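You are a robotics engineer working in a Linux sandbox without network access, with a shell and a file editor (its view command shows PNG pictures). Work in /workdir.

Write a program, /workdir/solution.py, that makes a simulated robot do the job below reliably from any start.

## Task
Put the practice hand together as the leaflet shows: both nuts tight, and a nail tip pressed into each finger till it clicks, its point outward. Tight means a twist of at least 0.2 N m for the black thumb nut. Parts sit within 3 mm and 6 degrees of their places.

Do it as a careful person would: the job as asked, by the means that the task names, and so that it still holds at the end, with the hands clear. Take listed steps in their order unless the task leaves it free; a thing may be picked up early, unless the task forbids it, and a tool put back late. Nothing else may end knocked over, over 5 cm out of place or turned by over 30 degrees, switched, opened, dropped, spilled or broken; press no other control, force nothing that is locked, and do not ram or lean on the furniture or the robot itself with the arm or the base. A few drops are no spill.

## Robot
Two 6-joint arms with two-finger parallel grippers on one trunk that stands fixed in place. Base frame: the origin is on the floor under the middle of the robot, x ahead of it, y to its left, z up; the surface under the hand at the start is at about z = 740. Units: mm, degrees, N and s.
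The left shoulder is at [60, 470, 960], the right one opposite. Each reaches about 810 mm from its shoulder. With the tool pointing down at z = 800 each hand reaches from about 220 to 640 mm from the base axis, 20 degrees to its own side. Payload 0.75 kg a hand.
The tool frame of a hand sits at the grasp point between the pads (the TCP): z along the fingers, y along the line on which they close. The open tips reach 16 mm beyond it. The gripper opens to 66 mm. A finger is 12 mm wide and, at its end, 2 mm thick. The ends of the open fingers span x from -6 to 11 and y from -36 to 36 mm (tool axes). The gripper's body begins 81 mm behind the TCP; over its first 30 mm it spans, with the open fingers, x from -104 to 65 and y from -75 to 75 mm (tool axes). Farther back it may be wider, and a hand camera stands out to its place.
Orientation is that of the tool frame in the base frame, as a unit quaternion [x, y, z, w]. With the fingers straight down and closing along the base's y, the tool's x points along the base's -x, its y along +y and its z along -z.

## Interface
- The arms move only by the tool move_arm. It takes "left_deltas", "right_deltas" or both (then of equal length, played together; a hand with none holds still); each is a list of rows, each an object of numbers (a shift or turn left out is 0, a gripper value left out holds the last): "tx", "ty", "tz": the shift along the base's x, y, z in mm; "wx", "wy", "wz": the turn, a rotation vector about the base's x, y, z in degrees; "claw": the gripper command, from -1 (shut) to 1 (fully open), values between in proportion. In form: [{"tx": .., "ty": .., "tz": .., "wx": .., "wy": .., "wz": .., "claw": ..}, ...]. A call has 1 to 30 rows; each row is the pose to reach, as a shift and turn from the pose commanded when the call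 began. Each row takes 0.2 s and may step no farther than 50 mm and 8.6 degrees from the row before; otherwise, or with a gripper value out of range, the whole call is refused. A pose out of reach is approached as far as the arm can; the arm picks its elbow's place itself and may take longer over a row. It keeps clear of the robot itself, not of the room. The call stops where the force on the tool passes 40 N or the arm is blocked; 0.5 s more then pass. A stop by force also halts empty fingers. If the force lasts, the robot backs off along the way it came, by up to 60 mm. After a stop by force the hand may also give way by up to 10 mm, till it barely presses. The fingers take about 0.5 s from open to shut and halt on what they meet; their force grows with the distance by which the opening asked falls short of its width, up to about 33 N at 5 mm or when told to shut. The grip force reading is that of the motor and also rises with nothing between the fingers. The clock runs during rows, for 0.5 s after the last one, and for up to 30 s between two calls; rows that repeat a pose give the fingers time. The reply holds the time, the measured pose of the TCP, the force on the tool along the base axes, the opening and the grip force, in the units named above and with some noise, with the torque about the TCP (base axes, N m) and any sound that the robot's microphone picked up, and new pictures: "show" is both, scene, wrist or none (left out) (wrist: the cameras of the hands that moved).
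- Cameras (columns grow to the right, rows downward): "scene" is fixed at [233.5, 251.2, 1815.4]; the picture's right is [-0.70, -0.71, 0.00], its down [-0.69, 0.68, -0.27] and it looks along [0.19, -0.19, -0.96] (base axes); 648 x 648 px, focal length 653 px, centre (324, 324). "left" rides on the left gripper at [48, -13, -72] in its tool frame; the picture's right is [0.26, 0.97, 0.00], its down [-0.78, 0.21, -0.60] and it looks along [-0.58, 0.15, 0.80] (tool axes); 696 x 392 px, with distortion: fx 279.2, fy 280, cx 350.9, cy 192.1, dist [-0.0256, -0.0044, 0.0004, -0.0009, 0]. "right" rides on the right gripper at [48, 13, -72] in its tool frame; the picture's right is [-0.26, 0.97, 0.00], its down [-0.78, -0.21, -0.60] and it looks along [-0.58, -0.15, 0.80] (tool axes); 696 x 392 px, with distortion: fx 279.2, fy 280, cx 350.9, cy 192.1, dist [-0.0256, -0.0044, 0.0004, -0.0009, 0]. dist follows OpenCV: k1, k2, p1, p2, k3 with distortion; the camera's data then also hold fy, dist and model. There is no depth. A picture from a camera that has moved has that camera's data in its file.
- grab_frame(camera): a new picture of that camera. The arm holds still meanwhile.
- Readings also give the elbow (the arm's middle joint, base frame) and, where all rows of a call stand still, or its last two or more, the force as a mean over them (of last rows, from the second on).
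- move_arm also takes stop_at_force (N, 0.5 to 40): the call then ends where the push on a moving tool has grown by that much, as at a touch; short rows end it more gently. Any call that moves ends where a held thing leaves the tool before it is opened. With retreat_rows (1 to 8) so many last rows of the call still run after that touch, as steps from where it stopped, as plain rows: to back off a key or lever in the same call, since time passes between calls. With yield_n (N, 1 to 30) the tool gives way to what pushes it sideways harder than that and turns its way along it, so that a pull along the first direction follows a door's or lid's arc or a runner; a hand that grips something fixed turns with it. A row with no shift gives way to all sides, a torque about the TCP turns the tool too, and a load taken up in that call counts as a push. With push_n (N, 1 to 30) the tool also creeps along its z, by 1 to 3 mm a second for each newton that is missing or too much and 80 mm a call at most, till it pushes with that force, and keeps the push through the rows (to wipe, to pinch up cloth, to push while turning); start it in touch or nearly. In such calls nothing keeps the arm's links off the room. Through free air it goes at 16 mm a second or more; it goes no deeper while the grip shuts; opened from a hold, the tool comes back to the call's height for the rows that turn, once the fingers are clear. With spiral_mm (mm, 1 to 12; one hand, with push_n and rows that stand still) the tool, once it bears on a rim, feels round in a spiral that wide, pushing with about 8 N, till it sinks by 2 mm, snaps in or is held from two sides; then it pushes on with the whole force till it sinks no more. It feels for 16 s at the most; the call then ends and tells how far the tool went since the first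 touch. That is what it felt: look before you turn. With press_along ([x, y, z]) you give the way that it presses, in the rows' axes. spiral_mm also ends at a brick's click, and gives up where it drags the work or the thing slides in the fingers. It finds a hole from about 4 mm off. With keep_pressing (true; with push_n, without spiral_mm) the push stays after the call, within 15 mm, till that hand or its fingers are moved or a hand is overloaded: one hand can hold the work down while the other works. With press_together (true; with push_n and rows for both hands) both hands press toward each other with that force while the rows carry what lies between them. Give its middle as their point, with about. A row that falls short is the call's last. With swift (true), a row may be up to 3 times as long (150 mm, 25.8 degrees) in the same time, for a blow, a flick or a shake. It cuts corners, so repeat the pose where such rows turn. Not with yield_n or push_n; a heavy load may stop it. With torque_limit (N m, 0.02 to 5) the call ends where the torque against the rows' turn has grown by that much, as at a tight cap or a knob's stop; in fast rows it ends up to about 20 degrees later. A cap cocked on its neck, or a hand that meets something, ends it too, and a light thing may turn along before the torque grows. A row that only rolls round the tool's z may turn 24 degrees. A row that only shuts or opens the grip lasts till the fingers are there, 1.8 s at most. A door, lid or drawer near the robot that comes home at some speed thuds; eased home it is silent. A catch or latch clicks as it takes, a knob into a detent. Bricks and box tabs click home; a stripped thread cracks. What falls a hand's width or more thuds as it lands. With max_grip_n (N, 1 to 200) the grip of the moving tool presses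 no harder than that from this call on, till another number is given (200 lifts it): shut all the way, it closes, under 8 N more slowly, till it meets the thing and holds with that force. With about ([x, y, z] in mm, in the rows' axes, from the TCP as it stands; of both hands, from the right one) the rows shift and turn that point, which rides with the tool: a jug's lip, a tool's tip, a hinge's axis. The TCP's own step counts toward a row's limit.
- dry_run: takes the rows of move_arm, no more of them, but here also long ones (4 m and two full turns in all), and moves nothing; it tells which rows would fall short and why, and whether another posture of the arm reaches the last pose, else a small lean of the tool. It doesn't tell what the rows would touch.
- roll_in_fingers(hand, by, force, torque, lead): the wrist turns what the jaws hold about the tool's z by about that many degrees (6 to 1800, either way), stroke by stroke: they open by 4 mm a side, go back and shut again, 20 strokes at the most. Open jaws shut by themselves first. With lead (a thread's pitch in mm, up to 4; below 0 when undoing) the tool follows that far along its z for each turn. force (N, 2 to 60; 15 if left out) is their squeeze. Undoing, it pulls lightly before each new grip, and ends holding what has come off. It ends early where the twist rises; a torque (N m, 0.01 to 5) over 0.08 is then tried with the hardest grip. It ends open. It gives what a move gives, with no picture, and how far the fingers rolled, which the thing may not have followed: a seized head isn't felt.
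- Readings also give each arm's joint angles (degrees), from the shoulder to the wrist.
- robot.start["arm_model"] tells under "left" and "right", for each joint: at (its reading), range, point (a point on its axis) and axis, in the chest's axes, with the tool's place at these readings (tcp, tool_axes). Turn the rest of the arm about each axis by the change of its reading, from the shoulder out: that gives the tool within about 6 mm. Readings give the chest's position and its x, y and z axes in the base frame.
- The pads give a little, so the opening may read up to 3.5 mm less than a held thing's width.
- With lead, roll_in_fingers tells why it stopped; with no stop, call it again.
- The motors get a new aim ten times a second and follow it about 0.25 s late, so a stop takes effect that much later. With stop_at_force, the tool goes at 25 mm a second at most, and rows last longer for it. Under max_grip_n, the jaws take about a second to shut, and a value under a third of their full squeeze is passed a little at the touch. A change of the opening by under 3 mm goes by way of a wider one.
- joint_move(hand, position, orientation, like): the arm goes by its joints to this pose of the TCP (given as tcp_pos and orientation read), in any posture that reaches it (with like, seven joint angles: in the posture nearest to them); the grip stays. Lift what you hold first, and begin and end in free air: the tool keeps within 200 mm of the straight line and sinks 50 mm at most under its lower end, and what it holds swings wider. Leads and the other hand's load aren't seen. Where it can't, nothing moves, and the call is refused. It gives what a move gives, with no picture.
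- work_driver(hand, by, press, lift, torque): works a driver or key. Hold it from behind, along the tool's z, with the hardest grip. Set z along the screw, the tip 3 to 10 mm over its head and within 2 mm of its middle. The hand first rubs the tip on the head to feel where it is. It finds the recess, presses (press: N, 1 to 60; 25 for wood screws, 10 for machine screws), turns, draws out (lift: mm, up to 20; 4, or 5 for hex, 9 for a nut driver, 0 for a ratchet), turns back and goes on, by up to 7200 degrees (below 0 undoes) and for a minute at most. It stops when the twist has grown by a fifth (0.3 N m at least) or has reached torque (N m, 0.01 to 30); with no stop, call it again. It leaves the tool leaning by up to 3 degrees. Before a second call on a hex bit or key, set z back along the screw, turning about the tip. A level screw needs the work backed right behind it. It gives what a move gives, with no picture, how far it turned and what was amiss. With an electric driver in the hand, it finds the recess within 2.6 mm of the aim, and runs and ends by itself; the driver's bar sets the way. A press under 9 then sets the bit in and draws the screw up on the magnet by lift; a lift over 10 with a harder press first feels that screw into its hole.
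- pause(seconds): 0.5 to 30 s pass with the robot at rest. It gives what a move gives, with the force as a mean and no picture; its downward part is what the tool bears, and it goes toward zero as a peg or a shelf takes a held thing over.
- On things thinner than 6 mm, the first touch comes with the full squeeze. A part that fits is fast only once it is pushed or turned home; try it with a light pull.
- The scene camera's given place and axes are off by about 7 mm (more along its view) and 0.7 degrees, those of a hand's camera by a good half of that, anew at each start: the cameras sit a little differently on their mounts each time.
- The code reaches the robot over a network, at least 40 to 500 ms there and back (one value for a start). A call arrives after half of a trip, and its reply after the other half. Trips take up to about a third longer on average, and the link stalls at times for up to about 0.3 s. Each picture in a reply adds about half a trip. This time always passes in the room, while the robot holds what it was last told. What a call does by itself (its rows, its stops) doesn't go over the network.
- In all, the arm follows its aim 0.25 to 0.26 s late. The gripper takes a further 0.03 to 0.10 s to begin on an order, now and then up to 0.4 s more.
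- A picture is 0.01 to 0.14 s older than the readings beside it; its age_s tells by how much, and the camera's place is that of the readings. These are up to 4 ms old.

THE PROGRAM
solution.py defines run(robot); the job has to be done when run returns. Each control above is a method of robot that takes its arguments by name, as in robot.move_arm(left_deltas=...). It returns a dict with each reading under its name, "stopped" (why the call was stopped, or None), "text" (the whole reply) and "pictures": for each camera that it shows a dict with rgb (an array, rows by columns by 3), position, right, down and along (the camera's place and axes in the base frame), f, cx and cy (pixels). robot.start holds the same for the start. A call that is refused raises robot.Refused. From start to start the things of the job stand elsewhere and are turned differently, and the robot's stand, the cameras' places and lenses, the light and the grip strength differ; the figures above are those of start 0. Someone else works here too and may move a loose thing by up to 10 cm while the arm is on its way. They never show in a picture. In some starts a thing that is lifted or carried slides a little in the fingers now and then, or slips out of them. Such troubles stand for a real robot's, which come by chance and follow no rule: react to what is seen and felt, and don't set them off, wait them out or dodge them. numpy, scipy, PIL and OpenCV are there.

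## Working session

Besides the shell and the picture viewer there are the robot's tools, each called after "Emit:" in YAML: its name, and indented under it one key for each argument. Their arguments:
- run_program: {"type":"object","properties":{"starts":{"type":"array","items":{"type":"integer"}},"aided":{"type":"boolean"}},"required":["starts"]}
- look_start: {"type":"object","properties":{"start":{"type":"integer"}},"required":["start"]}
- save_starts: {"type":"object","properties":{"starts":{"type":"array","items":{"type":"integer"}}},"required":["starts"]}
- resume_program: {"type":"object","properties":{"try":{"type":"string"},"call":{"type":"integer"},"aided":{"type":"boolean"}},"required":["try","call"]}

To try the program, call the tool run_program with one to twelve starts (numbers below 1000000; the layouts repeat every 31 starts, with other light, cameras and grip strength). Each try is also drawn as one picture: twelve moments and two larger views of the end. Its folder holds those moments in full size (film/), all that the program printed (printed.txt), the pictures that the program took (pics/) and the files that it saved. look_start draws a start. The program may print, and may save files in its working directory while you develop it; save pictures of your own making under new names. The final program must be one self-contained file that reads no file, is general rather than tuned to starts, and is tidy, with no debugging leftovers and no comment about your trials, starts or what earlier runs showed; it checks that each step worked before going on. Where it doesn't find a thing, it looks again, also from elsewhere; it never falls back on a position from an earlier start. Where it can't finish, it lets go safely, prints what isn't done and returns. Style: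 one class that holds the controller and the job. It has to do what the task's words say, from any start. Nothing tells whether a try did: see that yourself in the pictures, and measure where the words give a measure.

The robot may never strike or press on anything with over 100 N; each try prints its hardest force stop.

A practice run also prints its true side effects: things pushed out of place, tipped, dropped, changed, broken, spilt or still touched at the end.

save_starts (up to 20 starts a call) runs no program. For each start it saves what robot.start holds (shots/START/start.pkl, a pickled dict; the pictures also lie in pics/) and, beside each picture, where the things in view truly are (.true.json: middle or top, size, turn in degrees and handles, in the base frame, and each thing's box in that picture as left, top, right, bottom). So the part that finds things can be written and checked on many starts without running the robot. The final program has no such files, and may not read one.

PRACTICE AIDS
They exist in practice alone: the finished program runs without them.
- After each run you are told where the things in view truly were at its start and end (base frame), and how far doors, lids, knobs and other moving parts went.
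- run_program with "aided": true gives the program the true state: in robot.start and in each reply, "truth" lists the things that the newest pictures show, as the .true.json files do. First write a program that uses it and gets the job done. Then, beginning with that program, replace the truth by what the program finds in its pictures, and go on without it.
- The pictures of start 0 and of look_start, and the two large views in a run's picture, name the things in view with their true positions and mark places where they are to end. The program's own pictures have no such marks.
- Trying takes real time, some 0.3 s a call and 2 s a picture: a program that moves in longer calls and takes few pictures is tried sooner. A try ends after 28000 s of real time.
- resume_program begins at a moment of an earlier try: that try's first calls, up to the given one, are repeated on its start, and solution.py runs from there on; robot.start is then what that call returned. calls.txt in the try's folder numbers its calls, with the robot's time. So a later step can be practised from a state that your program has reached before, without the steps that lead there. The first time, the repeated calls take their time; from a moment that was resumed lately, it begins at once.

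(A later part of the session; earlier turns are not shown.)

Emit:
run_program:
  starts: [23,54,85,116]

```text
start 23: the program ran to its end; ended at 166 s after 81 calls; force stops 0; side effects: none; picture: runs/018_start23/film.png
truly, at the start (base frame, mm): hand rest middle [423.0, 22.0, 784.0], turned 3.0 degrees; round riser middle [626.0, 259.0, 749.0], turned 120.0 degrees; round riser middle [420.0, 321.0, 755.0], turned -6.0 degrees; finger bolster middle [359.0, 213.0, 760.0], turned 164.0 degrees; palm shell middle [517.0, 205.0, 755.0], turned -90.0 degrees; practice thumb middle [572.0, -443.0, 749.0], turned 1.0 degrees; medium practice finger middle [591.0, -57.0, 755.0], turned 168.0 degrees; long practice finger middle [499.0, -368.0, 755.0], turned -29.0 degrees; medium practice finger middle [522.0, -234.0, 755.0], turned -90.0 degrees; short practice finger middle [297.0, -182.0, 752.0], turned 168.0 degrees; domed hand shell middle [603.0, 361.0, 753.0], turned -93.0 degrees; black thumb nut middle [601.0, -154.0, 752.0], turned 77.0 degrees; black thumb nut middle [299.0, 39.0, 747.0], turned 2.0 degrees; red nail tip middle [408.0, -130.0, 757.0], turned -90.0 degrees; red nail tip middle [408.0, -180.0, 757.0], turned -90.0 degrees; red nail tip middle [408.0, -230.0, 757.0], turned -90.0 degrees
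truly, at the end (base frame, mm): hand rest middle [423.0, 22.0, 784.0], turned 3.0 degrees; round riser middle [429.0, 115.0, 767.0], turned 74.0 degrees; round riser middle [420.0, 321.0, 755.0], turned -6.0 degrees; finger bolster middle [359.0, 213.0, 760.0], turned 164.0 degrees; palm shell middle [517.0, 205.0, 755.0], turned -90.0 degrees; practice thumb middle [572.0, -443.0, 749.0], turned 1.0 degrees; medium practice finger middle [591.0, -57.0, 755.0], turned 168.0 degrees; long practice finger middle [500.0, -368.0, 755.0], turned -29.0 degrees; medium practice finger middle [522.0, -234.0, 755.0], turned -90.0 degrees; short practice finger middle [297.0, -182.0, 752.0], turned 168.0 degrees; domed hand shell middle [603.0, 361.0, 753.0], turned -93.0 degrees; black thumb nut middle [601.0, -154.0, 752.0], turned 77.0 degrees; black thumb nut middle [299.0, 39.0, 747.0], turned 2.0 degrees; red nail tip middle [408.0, -130.0, 757.0], turned -90.0 degrees; red nail tip middle [408.0, -180.0, 757.0], turned -90.0 degrees; red nail tip middle [408.0, -230.0, 757.0], turned -90.0 degrees
Traceback (most recent call last):
  File "solution.py", line 1561, in guarded
    try: f(b)
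         ~^^^
  File "solution.py", line 1577, in go
    self.fit_part(step); break
    ~~~~~~~~~~~~~^^^^^^
  File "solution.py", line 1483, in fit_part
    move = min((self.plan(thing, step) for thing in self.things if thing.kind == step.kind and not thing.step),
ValueError: min() iterable argument is empty

wall 138 cpu 26

start 54: the program ran to its end; ended at 202 s after 113 calls; force stops 0; side effects: none; picture: runs/018_start54/film.png
truly, at the start (base frame, mm): hand rest middle [423.0, 22.0, 784.0], turned 3.0 degrees; round riser middle [626.0, 259.0, 749.0], turned 121.0 degrees; round riser middle [420.0, 321.0, 755.0], turned -6.0 degrees; finger bolster middle [359.0, 213.0, 760.0], turned 164.0 degrees; palm shell middle [517.0, 205.0, 755.0], turned -90.0 degrees; practice thumb middle [573.0, -443.0, 749.0], turned 1.0 degrees; medium practice finger middle [591.0, -57.0, 755.0], turned 168.0 degrees; long practice finger middle [500.0, -368.0, 755.0], turned -29.0 degrees; medium practice finger middle [522.0, -234.0, 755.0], turned -90.0 degrees; short practice finger middle [297.0, -182.0, 752.0], turned 168.0 degrees; domed hand shell middle [603.0, 361.0, 753.0], turned -93.0 degrees; black thumb nut middle [601.0, -154.0, 752.0], turned 77.0 degrees; black thumb nut middle [299.0, 39.0, 747.0], turned 2.0 degrees; red nail tip middle [408.0, -130.0, 757.0], turned -90.0 degrees; red nail tip middle [408.0, -180.0, 757.0], turned -90.0 degrees; red nail tip middle [408.0, -230.0, 757.0], turned -90.0 degrees
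truly, at the end (base frame, mm): hand rest middle [423.0, 22.0, 784.0], turned 3.0 degrees; round riser middle [429.0, 115.0, 767.0], turned 70.0 degrees; round riser middle [420.0, 321.0, 755.0], turned -6.0 degrees; finger bolster middle [359.0, 213.0, 760.0], turned 164.0 degrees; palm shell middle [517.0, 205.0, 755.0], turned -90.0 degrees; practice thumb middle [573.0, -443.0, 749.0], turned 1.0 degrees; medium practice finger middle [591.0, -57.0, 755.0], turned 168.0 degrees; long practice finger middle [500.0, -368.0, 755.0], turned -29.0 degrees; medium practice finger middle [522.0, -234.0, 755.0], turned -90.0 degrees; short practice finger middle [297.0, -182.0, 752.0], turned 168.0 degrees; domed hand shell middle [603.0, 361.0, 753.0], turned -93.0 degrees; black thumb nut middle [601.0, -154.0, 752.0], turned 77.0 degrees; black thumb nut middle [299.0, 39.0, 747.0], turned 2.0 degrees; red nail tip middle [408.0, -130.0, 757.0], turned -90.0 degrees; red nail tip middle [408.0, -180.0, 757.0], turned -90.0 degrees; red nail tip middle [408.0, -230.0, 757.0], turned -90.0 degrees
Traceback (most recent call last):
  File "solution.py", line 1561, in guarded
    try: f(b)
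         ~^^^
  File "solution.py", line 1577, in go
    self.fit_part(step); break
    ~~~~~~~~~~~~~^^^^^^
  File "solution.py", line 1483, in fit_part
    move = min((self.plan(thing, step) for thing in self.things if thing.kind == step.kind and not thing.step),
ValueError: min() iterable argument is empty

wall 169 cpu 26

start 85: the program ran to its end; ended at 201 s after 95 calls; force stops 0; side effects: none; picture: runs/018_start85/film.png
truly, at the start (base frame, mm): hand rest middle [423.0, 22.0, 784.0], turned 3.0 degrees; round riser middle [626.0, 259.0, 749.0], turned 120.0 degrees; round riser middle [420.0, 321.0, 755.0], turned -6.0 degrees; finger bolster middle [359.0, 213.0, 760.0], turned 164.0 degrees; palm shell middle [517.0, 205.0, 755.0], turned -90.0 degrees; practice thumb middle [572.0, -443.0, 749.0], turned 1.0 degrees; medium practice finger middle [591.0, -57.0, 755.0], turned 168.0 degrees; long practice finger middle [499.0, -368.0, 755.0], turned -29.0 degrees; medium practice finger middle [522.0, -234.0, 755.0], turned -90.0 degrees; short practice finger middle [297.0, -182.0, 752.0], turned 168.0 degrees; domed hand shell middle [603.0, 361.0, 753.0], turned -93.0 degrees; black thumb nut middle [601.0, -154.0, 752.0], turned 77.0 degrees; black thumb nut middle [299.0, 39.0, 747.0], turned 2.0 degrees; red nail tip middle [408.0, -130.0, 757.0], turned -90.0 degrees; red nail tip middle [408.0, -180.0, 757.0], turned -90.0 degrees; red nail tip middle [408.0, -230.0, 757.0], turned -90.0 degrees
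truly, at the end (base frame, mm): hand rest middle [424.0, 21.0, 784.0], turned 3.0 degrees; round riser middle [429.0, 115.0, 767.0], turned 71.0 degrees; finger bolster middle [359.0, 213.0, 760.0], turned 164.0 degrees; palm shell middle [517.0, 205.0, 755.0], turned -90.0 degrees; practice thumb middle [572.0, -443.0, 749.0], turned 1.0 degrees; medium practice finger middle [591.0, -57.0, 755.0], turned 168.0 degrees; long practice finger middle [500.0, -368.0, 755.0], turned -29.0 degrees; medium practice finger middle [522.0, -234.0, 755.0], turned -90.0 degrees; short practice finger middle [297.0, -182.0, 752.0], turned 168.0 degrees; domed hand shell middle [603.0, 361.0, 753.0], turned -93.0 degrees; black thumb nut middle [601.0, -154.0, 752.0], turned 77.0 degrees; black thumb nut middle [299.0, 39.0, 747.0], turned 2.0 degrees; red nail tip middle [408.0, -130.0, 757.0], turned -90.0 degrees; red nail tip middle [408.0, -180.0, 757.0], turned -90.0 degrees; red nail tip middle [408.0, -230.0, 757.0], turned -90.0 degrees; red nail tip middle [408.0, -280.0, 757.0], turned -90.0 degrees
Traceback (most recent call last):
  File "solution.py", line 1561, in guarded
    try: f(b)
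         ~^^^
  File "solution.py", line 1577, in go
    self.fit_part(step); break
    ~~~~~~~~~~~~~^^^^^^
  File "solution.py", line 1483, in fit_part
    move = min((self.plan(thing, step) for thing in self.things if thing.kind == step.kind and not thing.step),
ValueError: min() iterable argument is empty

wall 160 cpu 25

start 116: the program ran to its end; ended at 166 s after 81 calls; force stops 0; side effects: none; picture: runs/018_start116/film.png
truly, at the start (base frame, mm): hand rest middle [423.0, 22.0, 784.0], turned 3.0 degrees; round riser middle [626.0, 259.0, 749.0], turned 120.0 degrees; round riser middle [420.0, 321.0, 755.0], turned -6.0 degrees; finger bolster middle [359.0, 213.0, 760.0], turned 164.0 degrees; palm shell middle [517.0, 205.0, 755.0], turned -90.0 degrees; practice thumb middle [572.0, -443.0, 749.0], turned 1.0 degrees; medium practice finger middle [591.0, -57.0, 755.0], turned 168.0 degrees; long practice finger middle [499.0, -368.0, 755.0], turned -29.0 degrees; medium practice finger middle [522.0, -234.0, 755.0], turned -90.0 degrees; short practice finger middle [297.0, -182.0, 752.0], turned 168.0 degrees; domed hand shell middle [603.0, 361.0, 753.0], turned -93.0 degrees; black thumb nut middle [601.0, -154.0, 752.0], turned 77.0 degrees; black thumb nut middle [299.0, 39.0, 747.0], turned 2.0 degrees; red nail tip middle [408.0, -130.0, 757.0], turned -90.0 degrees; red nail tip middle [408.0, -180.0, 757.0], turned -90.0 degrees; red nail tip middle [408.0, -230.0, 757.0], turned -90.0 degrees
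truly, at the end (base frame, mm): hand rest middle [423.0, 22.0, 784.0], turned 3.0 degrees; round riser middle [430.0, 115.0, 767.0], turned 78.0 degrees; round riser middle [420.0, 321.0, 755.0], turned -6.0 degrees; finger bolster middle [359.0, 213.0, 760.0], turned 164.0 degrees; palm shell middle [517.0, 205.0, 755.0], turned -90.0 degrees; practice thumb middle [572.0, -443.0, 749.0], turned 1.0 degrees; medium practice finger middle [591.0, -57.0, 755.0], turned 168.0 degrees; long practice finger middle [500.0, -368.0, 755.0], turned -29.0 degrees; medium practice finger middle [522.0, -234.0, 755.0], turned -90.0 degrees; short practice finger middle [297.0, -182.0, 752.0], turned 168.0 degrees; domed hand shell middle [603.0, 361.0, 753.0], turned -93.0 degrees; black thumb nut middle [601.0, -154.0, 752.0], turned 77.0 degrees; black thumb nut middle [299.0, 39.0, 747.0], turned 2.0 degrees; red nail tip middle [408.0, -130.0, 757.0], turned -90.0 degrees; red nail tip middle [408.0, -180.0, 757.0], turned -90.0 degrees; red nail tip middle [408.0, -230.0, 757.0], turned -90.0 degrees
Traceback (most recent call last):
  File "solution.py", line 1561, in guarded
    try: f(b)
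         ~^^^
  File "solution.py", line 1577, in go
    self.fit_part(step); break
    ~~~~~~~~~~~~~^^^^^^
  File "solution.py", line 1483, in fit_part
    move = min((self.plan(thing, step) for thing in self.things if thing.kind == step.kind and not thing.step),
ValueError: min() iterable argument is empty

wall 138 cpu 25
```

```bash
cd /workdir; grep -v "found\|track" runs/018_start85/trace.txt | cut -c1-200 | tail -n +3 | head -150
```

```text
[55 113] MOVE rear riser 0.5 left [0. 0. 8.] [0. -18. 0.] [412.2 108.8 758.4 -42. 0.] 
[63 154] approach [1.9 0.8 -7.9] [1.9 0.5 -1.7] [-0.2 -0. -1.2] [-0.2 -0.2 -0.1] [0.1 -0.1 -0.]
[64 155] closed 25.7 31.3 [-0.52 -0.27 0.06 0.05 -0.21 -0.12]
[71 167] approach [3.7 0.7 -5.3] [2. 1.1 -2.2] [0.7 0.1 -0.4] [-0.8 -0.2 0.3] [-0.1 -0.2 0.2]
[72 168] enter [1.73 -1.23 63.15] [-3.8 5.9 2.3]
[73 170] pushed [1.73 -1.58 63.05] [2.9 -4.2 5.5]
[84 183] approach [2.5 0.8 -7.6] [1.9 0.2 0.4] [1.8 0.2 0.6] [1.6 0.2 0.5] [0.5 0.2 0.9] [0.4 -0.4 0.1] [0.4 -0.5 0.2] [-0.7 -0.4 0.2]
[85 184] enter [1.34 -1.09 63.58] [-2.8 2.1 2.7]
[86 186] pushed [-0.7 0.58 61.79] [2.3 -2. 2.1]
[88 188] in [0.58 -0.03 54.72] [-1.19 -0.99 -0.3] [0.1 -0.1 2.1]
[90 194] seated [0.52 -0.33 -0.36] [-1.2 1.3 3.4]
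[95 200] final [-0.31 -0.21 0.07 -0.18 -0.33 -0.]
Traceback (most recent call last):
  File "solution.py", line 1561, in guarded
    try: f(b)
         ~^^^
  File "solution.py", line 1577, in go
    self.fit_part(step); break
    ~~~~~~~~~~~~~^^^^^^
  File "solution.py", line 1483, in fit_part
    move = min((self.plan(thing, step) for thing in self.things if thing.kind == step.kind and not thing.step),
ValueError: min() iterable argument is empty
```

```bash
cd /workdir && wc -l dev/*.py && cat dev/mk.sh
```

```text
    24 dev/L.py
    49 dev/R.py
    28 dev/V.py
    65 dev/ba.py
    62 dev/base0.py
    25 dev/c1.py
    14 dev/c2.py
    23 dev/c3.py
    33 dev/c4.py
    24 dev/c5.py
    22 dev/c6.py
     8 dev/d1.py
    10 dev/d10.py
    22 dev/d11.py
    40 dev/d2.py
    28 dev/d3.py
     8 dev/d4.py
     4 dev/d5.py
    61 dev/d6.py
     8 dev/d7.py
     4 dev/d8.py
    33 dev/d9.py
    60 dev/dbg.py
    41 dev/e1.py
    22 dev/e10.py
    23 dev/e11.py
    22 dev/e12.py
    19 dev/e2.py
    52 dev/e3.py
    51 dev/e4.py
    27 dev/e5.py
     1 dev/e6.py
    18 dev/e7.py
    21 dev/e8.py
    25 dev/e9.py
     6 dev/ed.py
    13 dev/mont.py
   107 dev/p0_geom.py
   164 dev/p1_arm.py
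   253 dev/p2_vision.py
   119 dev/p3_models.py
   234 dev/p4_find.py
    74 dev/p5_plan.py
   337 dev/p6_control.py
    72 dev/p7_choose.py
   144 dev/p8_skills.py
     7 dev/res.py
    12 dev/t1.py
    12 dev/t10.py
     7 dev/t11.py
     9 dev/t12.py
     6 dev/t13.py
    33 dev/t14.py
     4 dev/t15.py
    11 dev/t2.py
    16 dev/t3.py
    14 dev/t4.py
    14 dev/t5.py
    10 dev/t6.py
    28 dev/t7.py
     5 dev/t8.py
    25 dev/t9.py
  2713 total
#!/bin/bash
cd /workdir; cat dev/p[0-9]*.py dev/dbg.py "$@" > solution.py; python3 -m py_compile solution.py; date
```

```bash
cd /workdir && cat dev/p0_geom.py dev/p1_arm.py
```

```text
"""Assembles the practice hand with two arms, guided by the hand cameras.

Units are mm, degrees, N and s. A pose is a 4 x 4 matrix. A twist is a shift
followed by a rotation vector, both in base axes and about the pose's origin.
"""
from functools import lru_cache
from types import SimpleNamespace as Record

import cv2
import numpy as np
from scipy.spatial import ConvexHull
from scipy.spatial.transform import Rotation

cv2.setNumThreads(1)

# ---------------------------------------------------------------- poses

RAD = np.pi / 180
UP = np.array([0.0, 0.0, 1.0])
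DOWN = np.diag([-1.0, 1.0, -1.0])
norm = np.linalg.norm


def turn(vector):
    return cv2.Rodrigues(np.asarray(vector, float) * RAD)[0]


def turn_vector(matrix):
    return Rotation.from_matrix(matrix).as_rotvec() / RAD


def rx(angle):
    return turn([angle, 0, 0])


def ry(angle):
    return turn([0, angle, 0])


def rz(angle):
    return turn([0, 0, angle])


def wrap(angle):
    return (angle + 180) % 360 - 180


def unit(vector):
    return vector / np.maximum(norm(vector, axis=-1, keepdims=True), 1e-9)


def pose(place=(0, 0, 0), axes=None):
    result = np.eye(4)
    result[:3, 3] = place
    if axes is not None:
        result[:3, :3] = axes
    return result


def flat(x, y, z, yaw=0.0):
    return pose((x, y, z), rz(yaw))


def inverse(frame):
    return pose(-frame[:3, 3] @ frame[:3, :3], frame[:3, :3].T)


def carry(frame, points):
    return np.asarray(points, float) @ frame[:3, :3].T + frame[:3, 3]


def shifted(frame, shift):
    return pose(frame[:3, 3] + shift, frame[:3, :3])


def twisted(frame, twist):
    return pose(frame[:3, 3] + twist[:3], turn(twist[3:]) @ frame[:3, :3])


def twist_between(start, end):
    return np.r_[end[:3, 3] - start[:3, 3], turn_vector(end[:3, :3] @ start[:3, :3].T)]


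def bearing(vector):
    return np.arctan2(vector[1], vector[0]) / RAD


def yaw_of(frame):
    return bearing(frame[:, 0])


def tilt_of(frame):
    return np.arccos(np.clip(frame[2, 2], -1, 1)) / RAD


def lever(offset):
    """Matrix that restates a twist about a point `offset` away from its origin."""
    result = np.eye(6)
    result[:3, 3:] = np.cross(np.eye(3), offset).T * RAD
    return result


def both(axes):
    """Matrix that restates a twist given in `axes` in base axes."""
    return np.kron(np.eye(2), axes[:3, :3])


# ---------------------------------------------------------------- the arms

HANDS = ('left', 'right')
SIDE = {'left': 1, 'right': -1}
UPPER_ARM, FOREARM, HAND_LENGTH, ELBOW_CRANK = 305.9, 300.0, 199.7, 11.3
WRIST_REACH = 596
JOINT_RANGE = np.array([[-174, 174], [-100, 69.5], [26, 175], [-174, 174], [-100, 125], [-174, 174]])
EASY_RANGE = np.array([[-120, 120], [-60, 68], [30, 150], [-90, 90], [20, 118], [-168, 168]])
OUT_OF_REACH = 50
# Degrees that each joint gives under one N m.
JOINT_GIVE = np.array([0.2, 0.14, 0.12, 0.6, 0.9, 1.0])


def chain(shoulder, joints):
    """Tool pose, joint axes and joint places. Joints 1, 4 and 6 count anticlockwise on both arms."""
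    waist = rz(joints[0])
    forearm = waist @ ry(joints[1] + joints[2])
    wrist = forearm @ rz(joints[3])
    tool = wrist @ ry(joints[4]) @ rz(joints[5])
    elbow = shoulder + (waist @ ry(joints[1] + ELBOW_CRANK))[:, 2] * UPPER_ARM
    centre = elbow + forearm[:, 2] * FOREARM
    axes = np.array([UP, waist[:, 1], waist[:, 1], forearm[:, 2], wrist[:, 1], tool[:, 2]])
    places = np.array([shoulder, shoulder, elbow, centre, centre, centre])
    return pose(centre + tool[:, 2] * HAND_LENGTH, tool), axes, places


def jacobian(shoulder, joints):
    tool, axes, places = chain(shoulder, joints)
    return np.c_[np.cross(axes, tool[:3, 3] - places) * RAD, axes].T


def wrist_centre(shoulder, tool):
    return tool[..., :3, 3] - tool[..., :3, 2] * HAND_LENGTH - shoulder


def joints_for(shoulder, tool):
    """Elbow-up joint angles for tool poses; the arm comes out straight where they are out of reach."""
    x, y, z = np.moveaxis(wrist_centre(shoulder, tool), -1, 0)
    cosine = (x * x + y * y + z * z - UPPER_ARM ** 2 - FOREARM ** 2) / (2 * UPPER_ARM * FOREARM)
    bend = np.arccos(np.clip(cosine, -1, 1))
    lift = np.arctan2(np.hypot(x, y), z) - np.arctan2(FOREARM * np.sin(bend), UPPER_ARM + FOREARM * np.cos(bend))
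    waist = np.arctan2(y, x)
    pitch, swing = (lift + bend)[..., None], waist[..., None]
    outward = tool[..., 0, :3] * np.cos(swing) + tool[..., 1, :3] * np.sin(swing)
    sideways = tool[..., 1, :3] * np.cos(swing) - tool[..., 0, :3] * np.sin(swing)
    across = outward * np.cos(pitch) - tool[..., 2, :3] * np.sin(pitch)
    along = outward * np.sin(pitch) + tool[..., 2, :3] * np.cos(pitch)
    return np.stack([waist, lift - ELBOW_CRANK * RAD, bend + ELBOW_CRANK * RAD,
                     np.arctan2(sideways[..., 2], across[..., 2]), np.arccos(np.clip(along[..., 2], -1, 1)),
                     np.arctan2(along[..., 1], -along[..., 0])], axis=-1) / RAD


def best_joints(shoulder, tool, joints):
    """Joint angles that agree best with the readings of both the tool's pose and the joints."""
    slopes = jacobian(shoulder, joints)
    miss = twist_between(chain(shoulder, joints)[0], tool)
    return joints + np.linalg.solve(slopes.T @ slopes + 2 * np.eye(6), miss @ slopes)


def weight_torques(joints):
    """Rough torques (N m) that the arm's own weight puts on its joints."""
    tool, axes, places = chain(np.zeros(3), joints)
    masses = np.array([places[1:3].mean(axis=0), places[2:4].mean(axis=0), carry(tool, [-10, 0, -115])])
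    borne = np.array([[1], [2], [5]]) >= np.arange(6)
    arms = masses[:, None] - places
    return np.array([7.8, 7.4, 8.8]) @ (borne * (arms[..., 0] * axes[:, 1] - arms[..., 1] * axes[:, 0])) / 1000


def joint_play(joints):
    """How far friction lets each joint's aim stray either way before the joint follows."""
    return np.array([0.27, 0.15 + 0.06 * abs(weight_torques(joints)[1]), 0.45, 0.2, 0.1, 0.35])


def joint_lag(joints, ways):
    """How far each joint's aim must lead it when it moves in the given ways (-1 to 1)."""
    return joint_play(joints) * ways - weight_torques(joints) * JOINT_GIVE


# An arm's errors: joint zeros, sag of the bending joints, twist of its base, twist of its camera.
ZEROS, SAG, BASE, MOUNT = slice(0, 6), slice(6, 10), slice(10, 16), slice(16, 22)
ERROR_SIGMAS = np.array([1, 1, 1, 3, 3, 3, 0.04, 0.1, 0.4, 0.4, 15, 15, 6, 0.4, 0.4, 1.5, 5, 5, 6, 0.5, 0.5, 0.5])


def joint_errors(errors, joints):
    return errors[ZEROS] + weight_torques(joints) * np.r_[0, errors[SAG], 0]


def base_error(shoulder, errors):
    return twisted(pose(shoulder), errors[BASE]) @ pose(-shoulder)


def true_tool(shoulder, errors, joints):
    return base_error(shoulder, errors) @ chain(shoulder, joints + joint_errors(errors, joints))[0]


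def read_joints(shoulder, errors, tool):
    """The joint readings at which the tool truly has this pose."""
    joints = joints_for(shoulder, inverse(base_error(shoulder, errors)) @ tool)
    return joints - joint_errors(errors, joints)


def strain(arm, tools):
    """What it costs an arm to take true tool poses: 0 with ease, about 1 stretched, OUT_OF_REACH or more."""
    tools = inverse(base_error(arm.shoulder, arm.errors)) @ tools
    joints = joints_for(arm.shoulder, tools) - arm.errors[ZEROS]
    reach = norm(wrist_centre(arm.shoulder, tools), axis=-1)
    barred = (reach > WRIST_REACH - 2) | ((joints < EASY_RANGE[:, 0]) | (joints > EASY_RANGE[:, 1])).any(axis=-1)
    near_stop = np.interp(abs(joints[..., 5]), (0, 155, 170), (0, 0.2, 1.2)) + np.maximum(joints[..., 1] - 64, 0) / 5
    return (np.maximum(reach - 555, 0) / 30) ** 2 + near_stop + OUT_OF_REACH * barred


def sweep(shoulder, start, end):
    """A way between two tool poses that swings round the shoulder and never overturns the wrist."""
    def describe(tool):
        centre = wrist_centre(shoulder, tool)
        local = rz(-bearing(centre)) @ tool[:3, :3] @ DOWN
        lean = unit(np.cross(UP, local[:, 2])) * tilt_of(local)
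        roll = -joints_for(shoulder, tool)[5]
        spin = roll + wrap(yaw_of(turn(-lean) @ local) - roll)
        return np.r_[bearing(centre), norm(centre[:2]), tool[2, 3], spin, lean @ rz(spin)]

    first, last = describe(start), describe(end)

    def at(share):
        waist, radius, height, spin, *lean = first + (last - first) * share
        axes = rz(waist + spin) @ turn(lean) @ DOWN
        rise = height - axes[2, 2] * HAND_LENGTH - shoulder[2]
        radius = min(radius, np.sqrt(WRIST_REACH ** 2 - rise ** 2))
        return pose(shoulder + rz(waist) @ [radius, 0, rise] + axes[:, 2] * HAND_LENGTH, axes)

    return at


def straight(start, end):
    twist = twist_between(start, end)
    return lambda share: twisted(start, twist * share)


def steps_along(way, stride, swing=7.0):
    """Poses along a way, at most `stride` mm and `swing` degrees apart."""
    rough = [way(share) for share in np.linspace(0, 1, 7)]
    twists = np.array([twist_between(a, b) for a, b in zip(rough, rough[1:])])
    count = int(6 * max(norm(twists[:, :3], axis=1).max() / stride, norm(twists[:, 3:], axis=1).max() / swing)) + 1
    return [way(share) for share in np.linspace(0, 1, count + 1)[1:]]


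def tool_axes(heading, lean=0.0, cant=0.0):
    """Tool pointing down with its camera facing `heading`, leant forward and canted sideways."""
    return rz(heading) @ rx(cant) @ ry(-lean) @ DOWN


def camera_mount(arm, errors):
    return twisted(arm.mount, errors[MOUNT])


def camera_slopes(arm, errors, joints):
    """The hand camera's true pose, and its twist for a unit change of each of the arm's errors."""
    base = base_error(arm.shoulder, errors)
    tool, axes, places = chain(arm.shoulder, joints + joint_errors(errors, joints))
    camera = base @ tool @ camera_mount(arm, errors)
    axes = axes @ base[:3, :3].T
    by_joint = np.c_[np.cross(axes, camera[:3, 3] - carry(base, places)) * RAD, axes].T
    by_sag = (by_joint * weight_torques(joints))[:, 1:5]
    return camera, np.c_[by_joint, by_sag, lever(camera[:3, 3] - arm.shoulder), both(base @ tool)]
```

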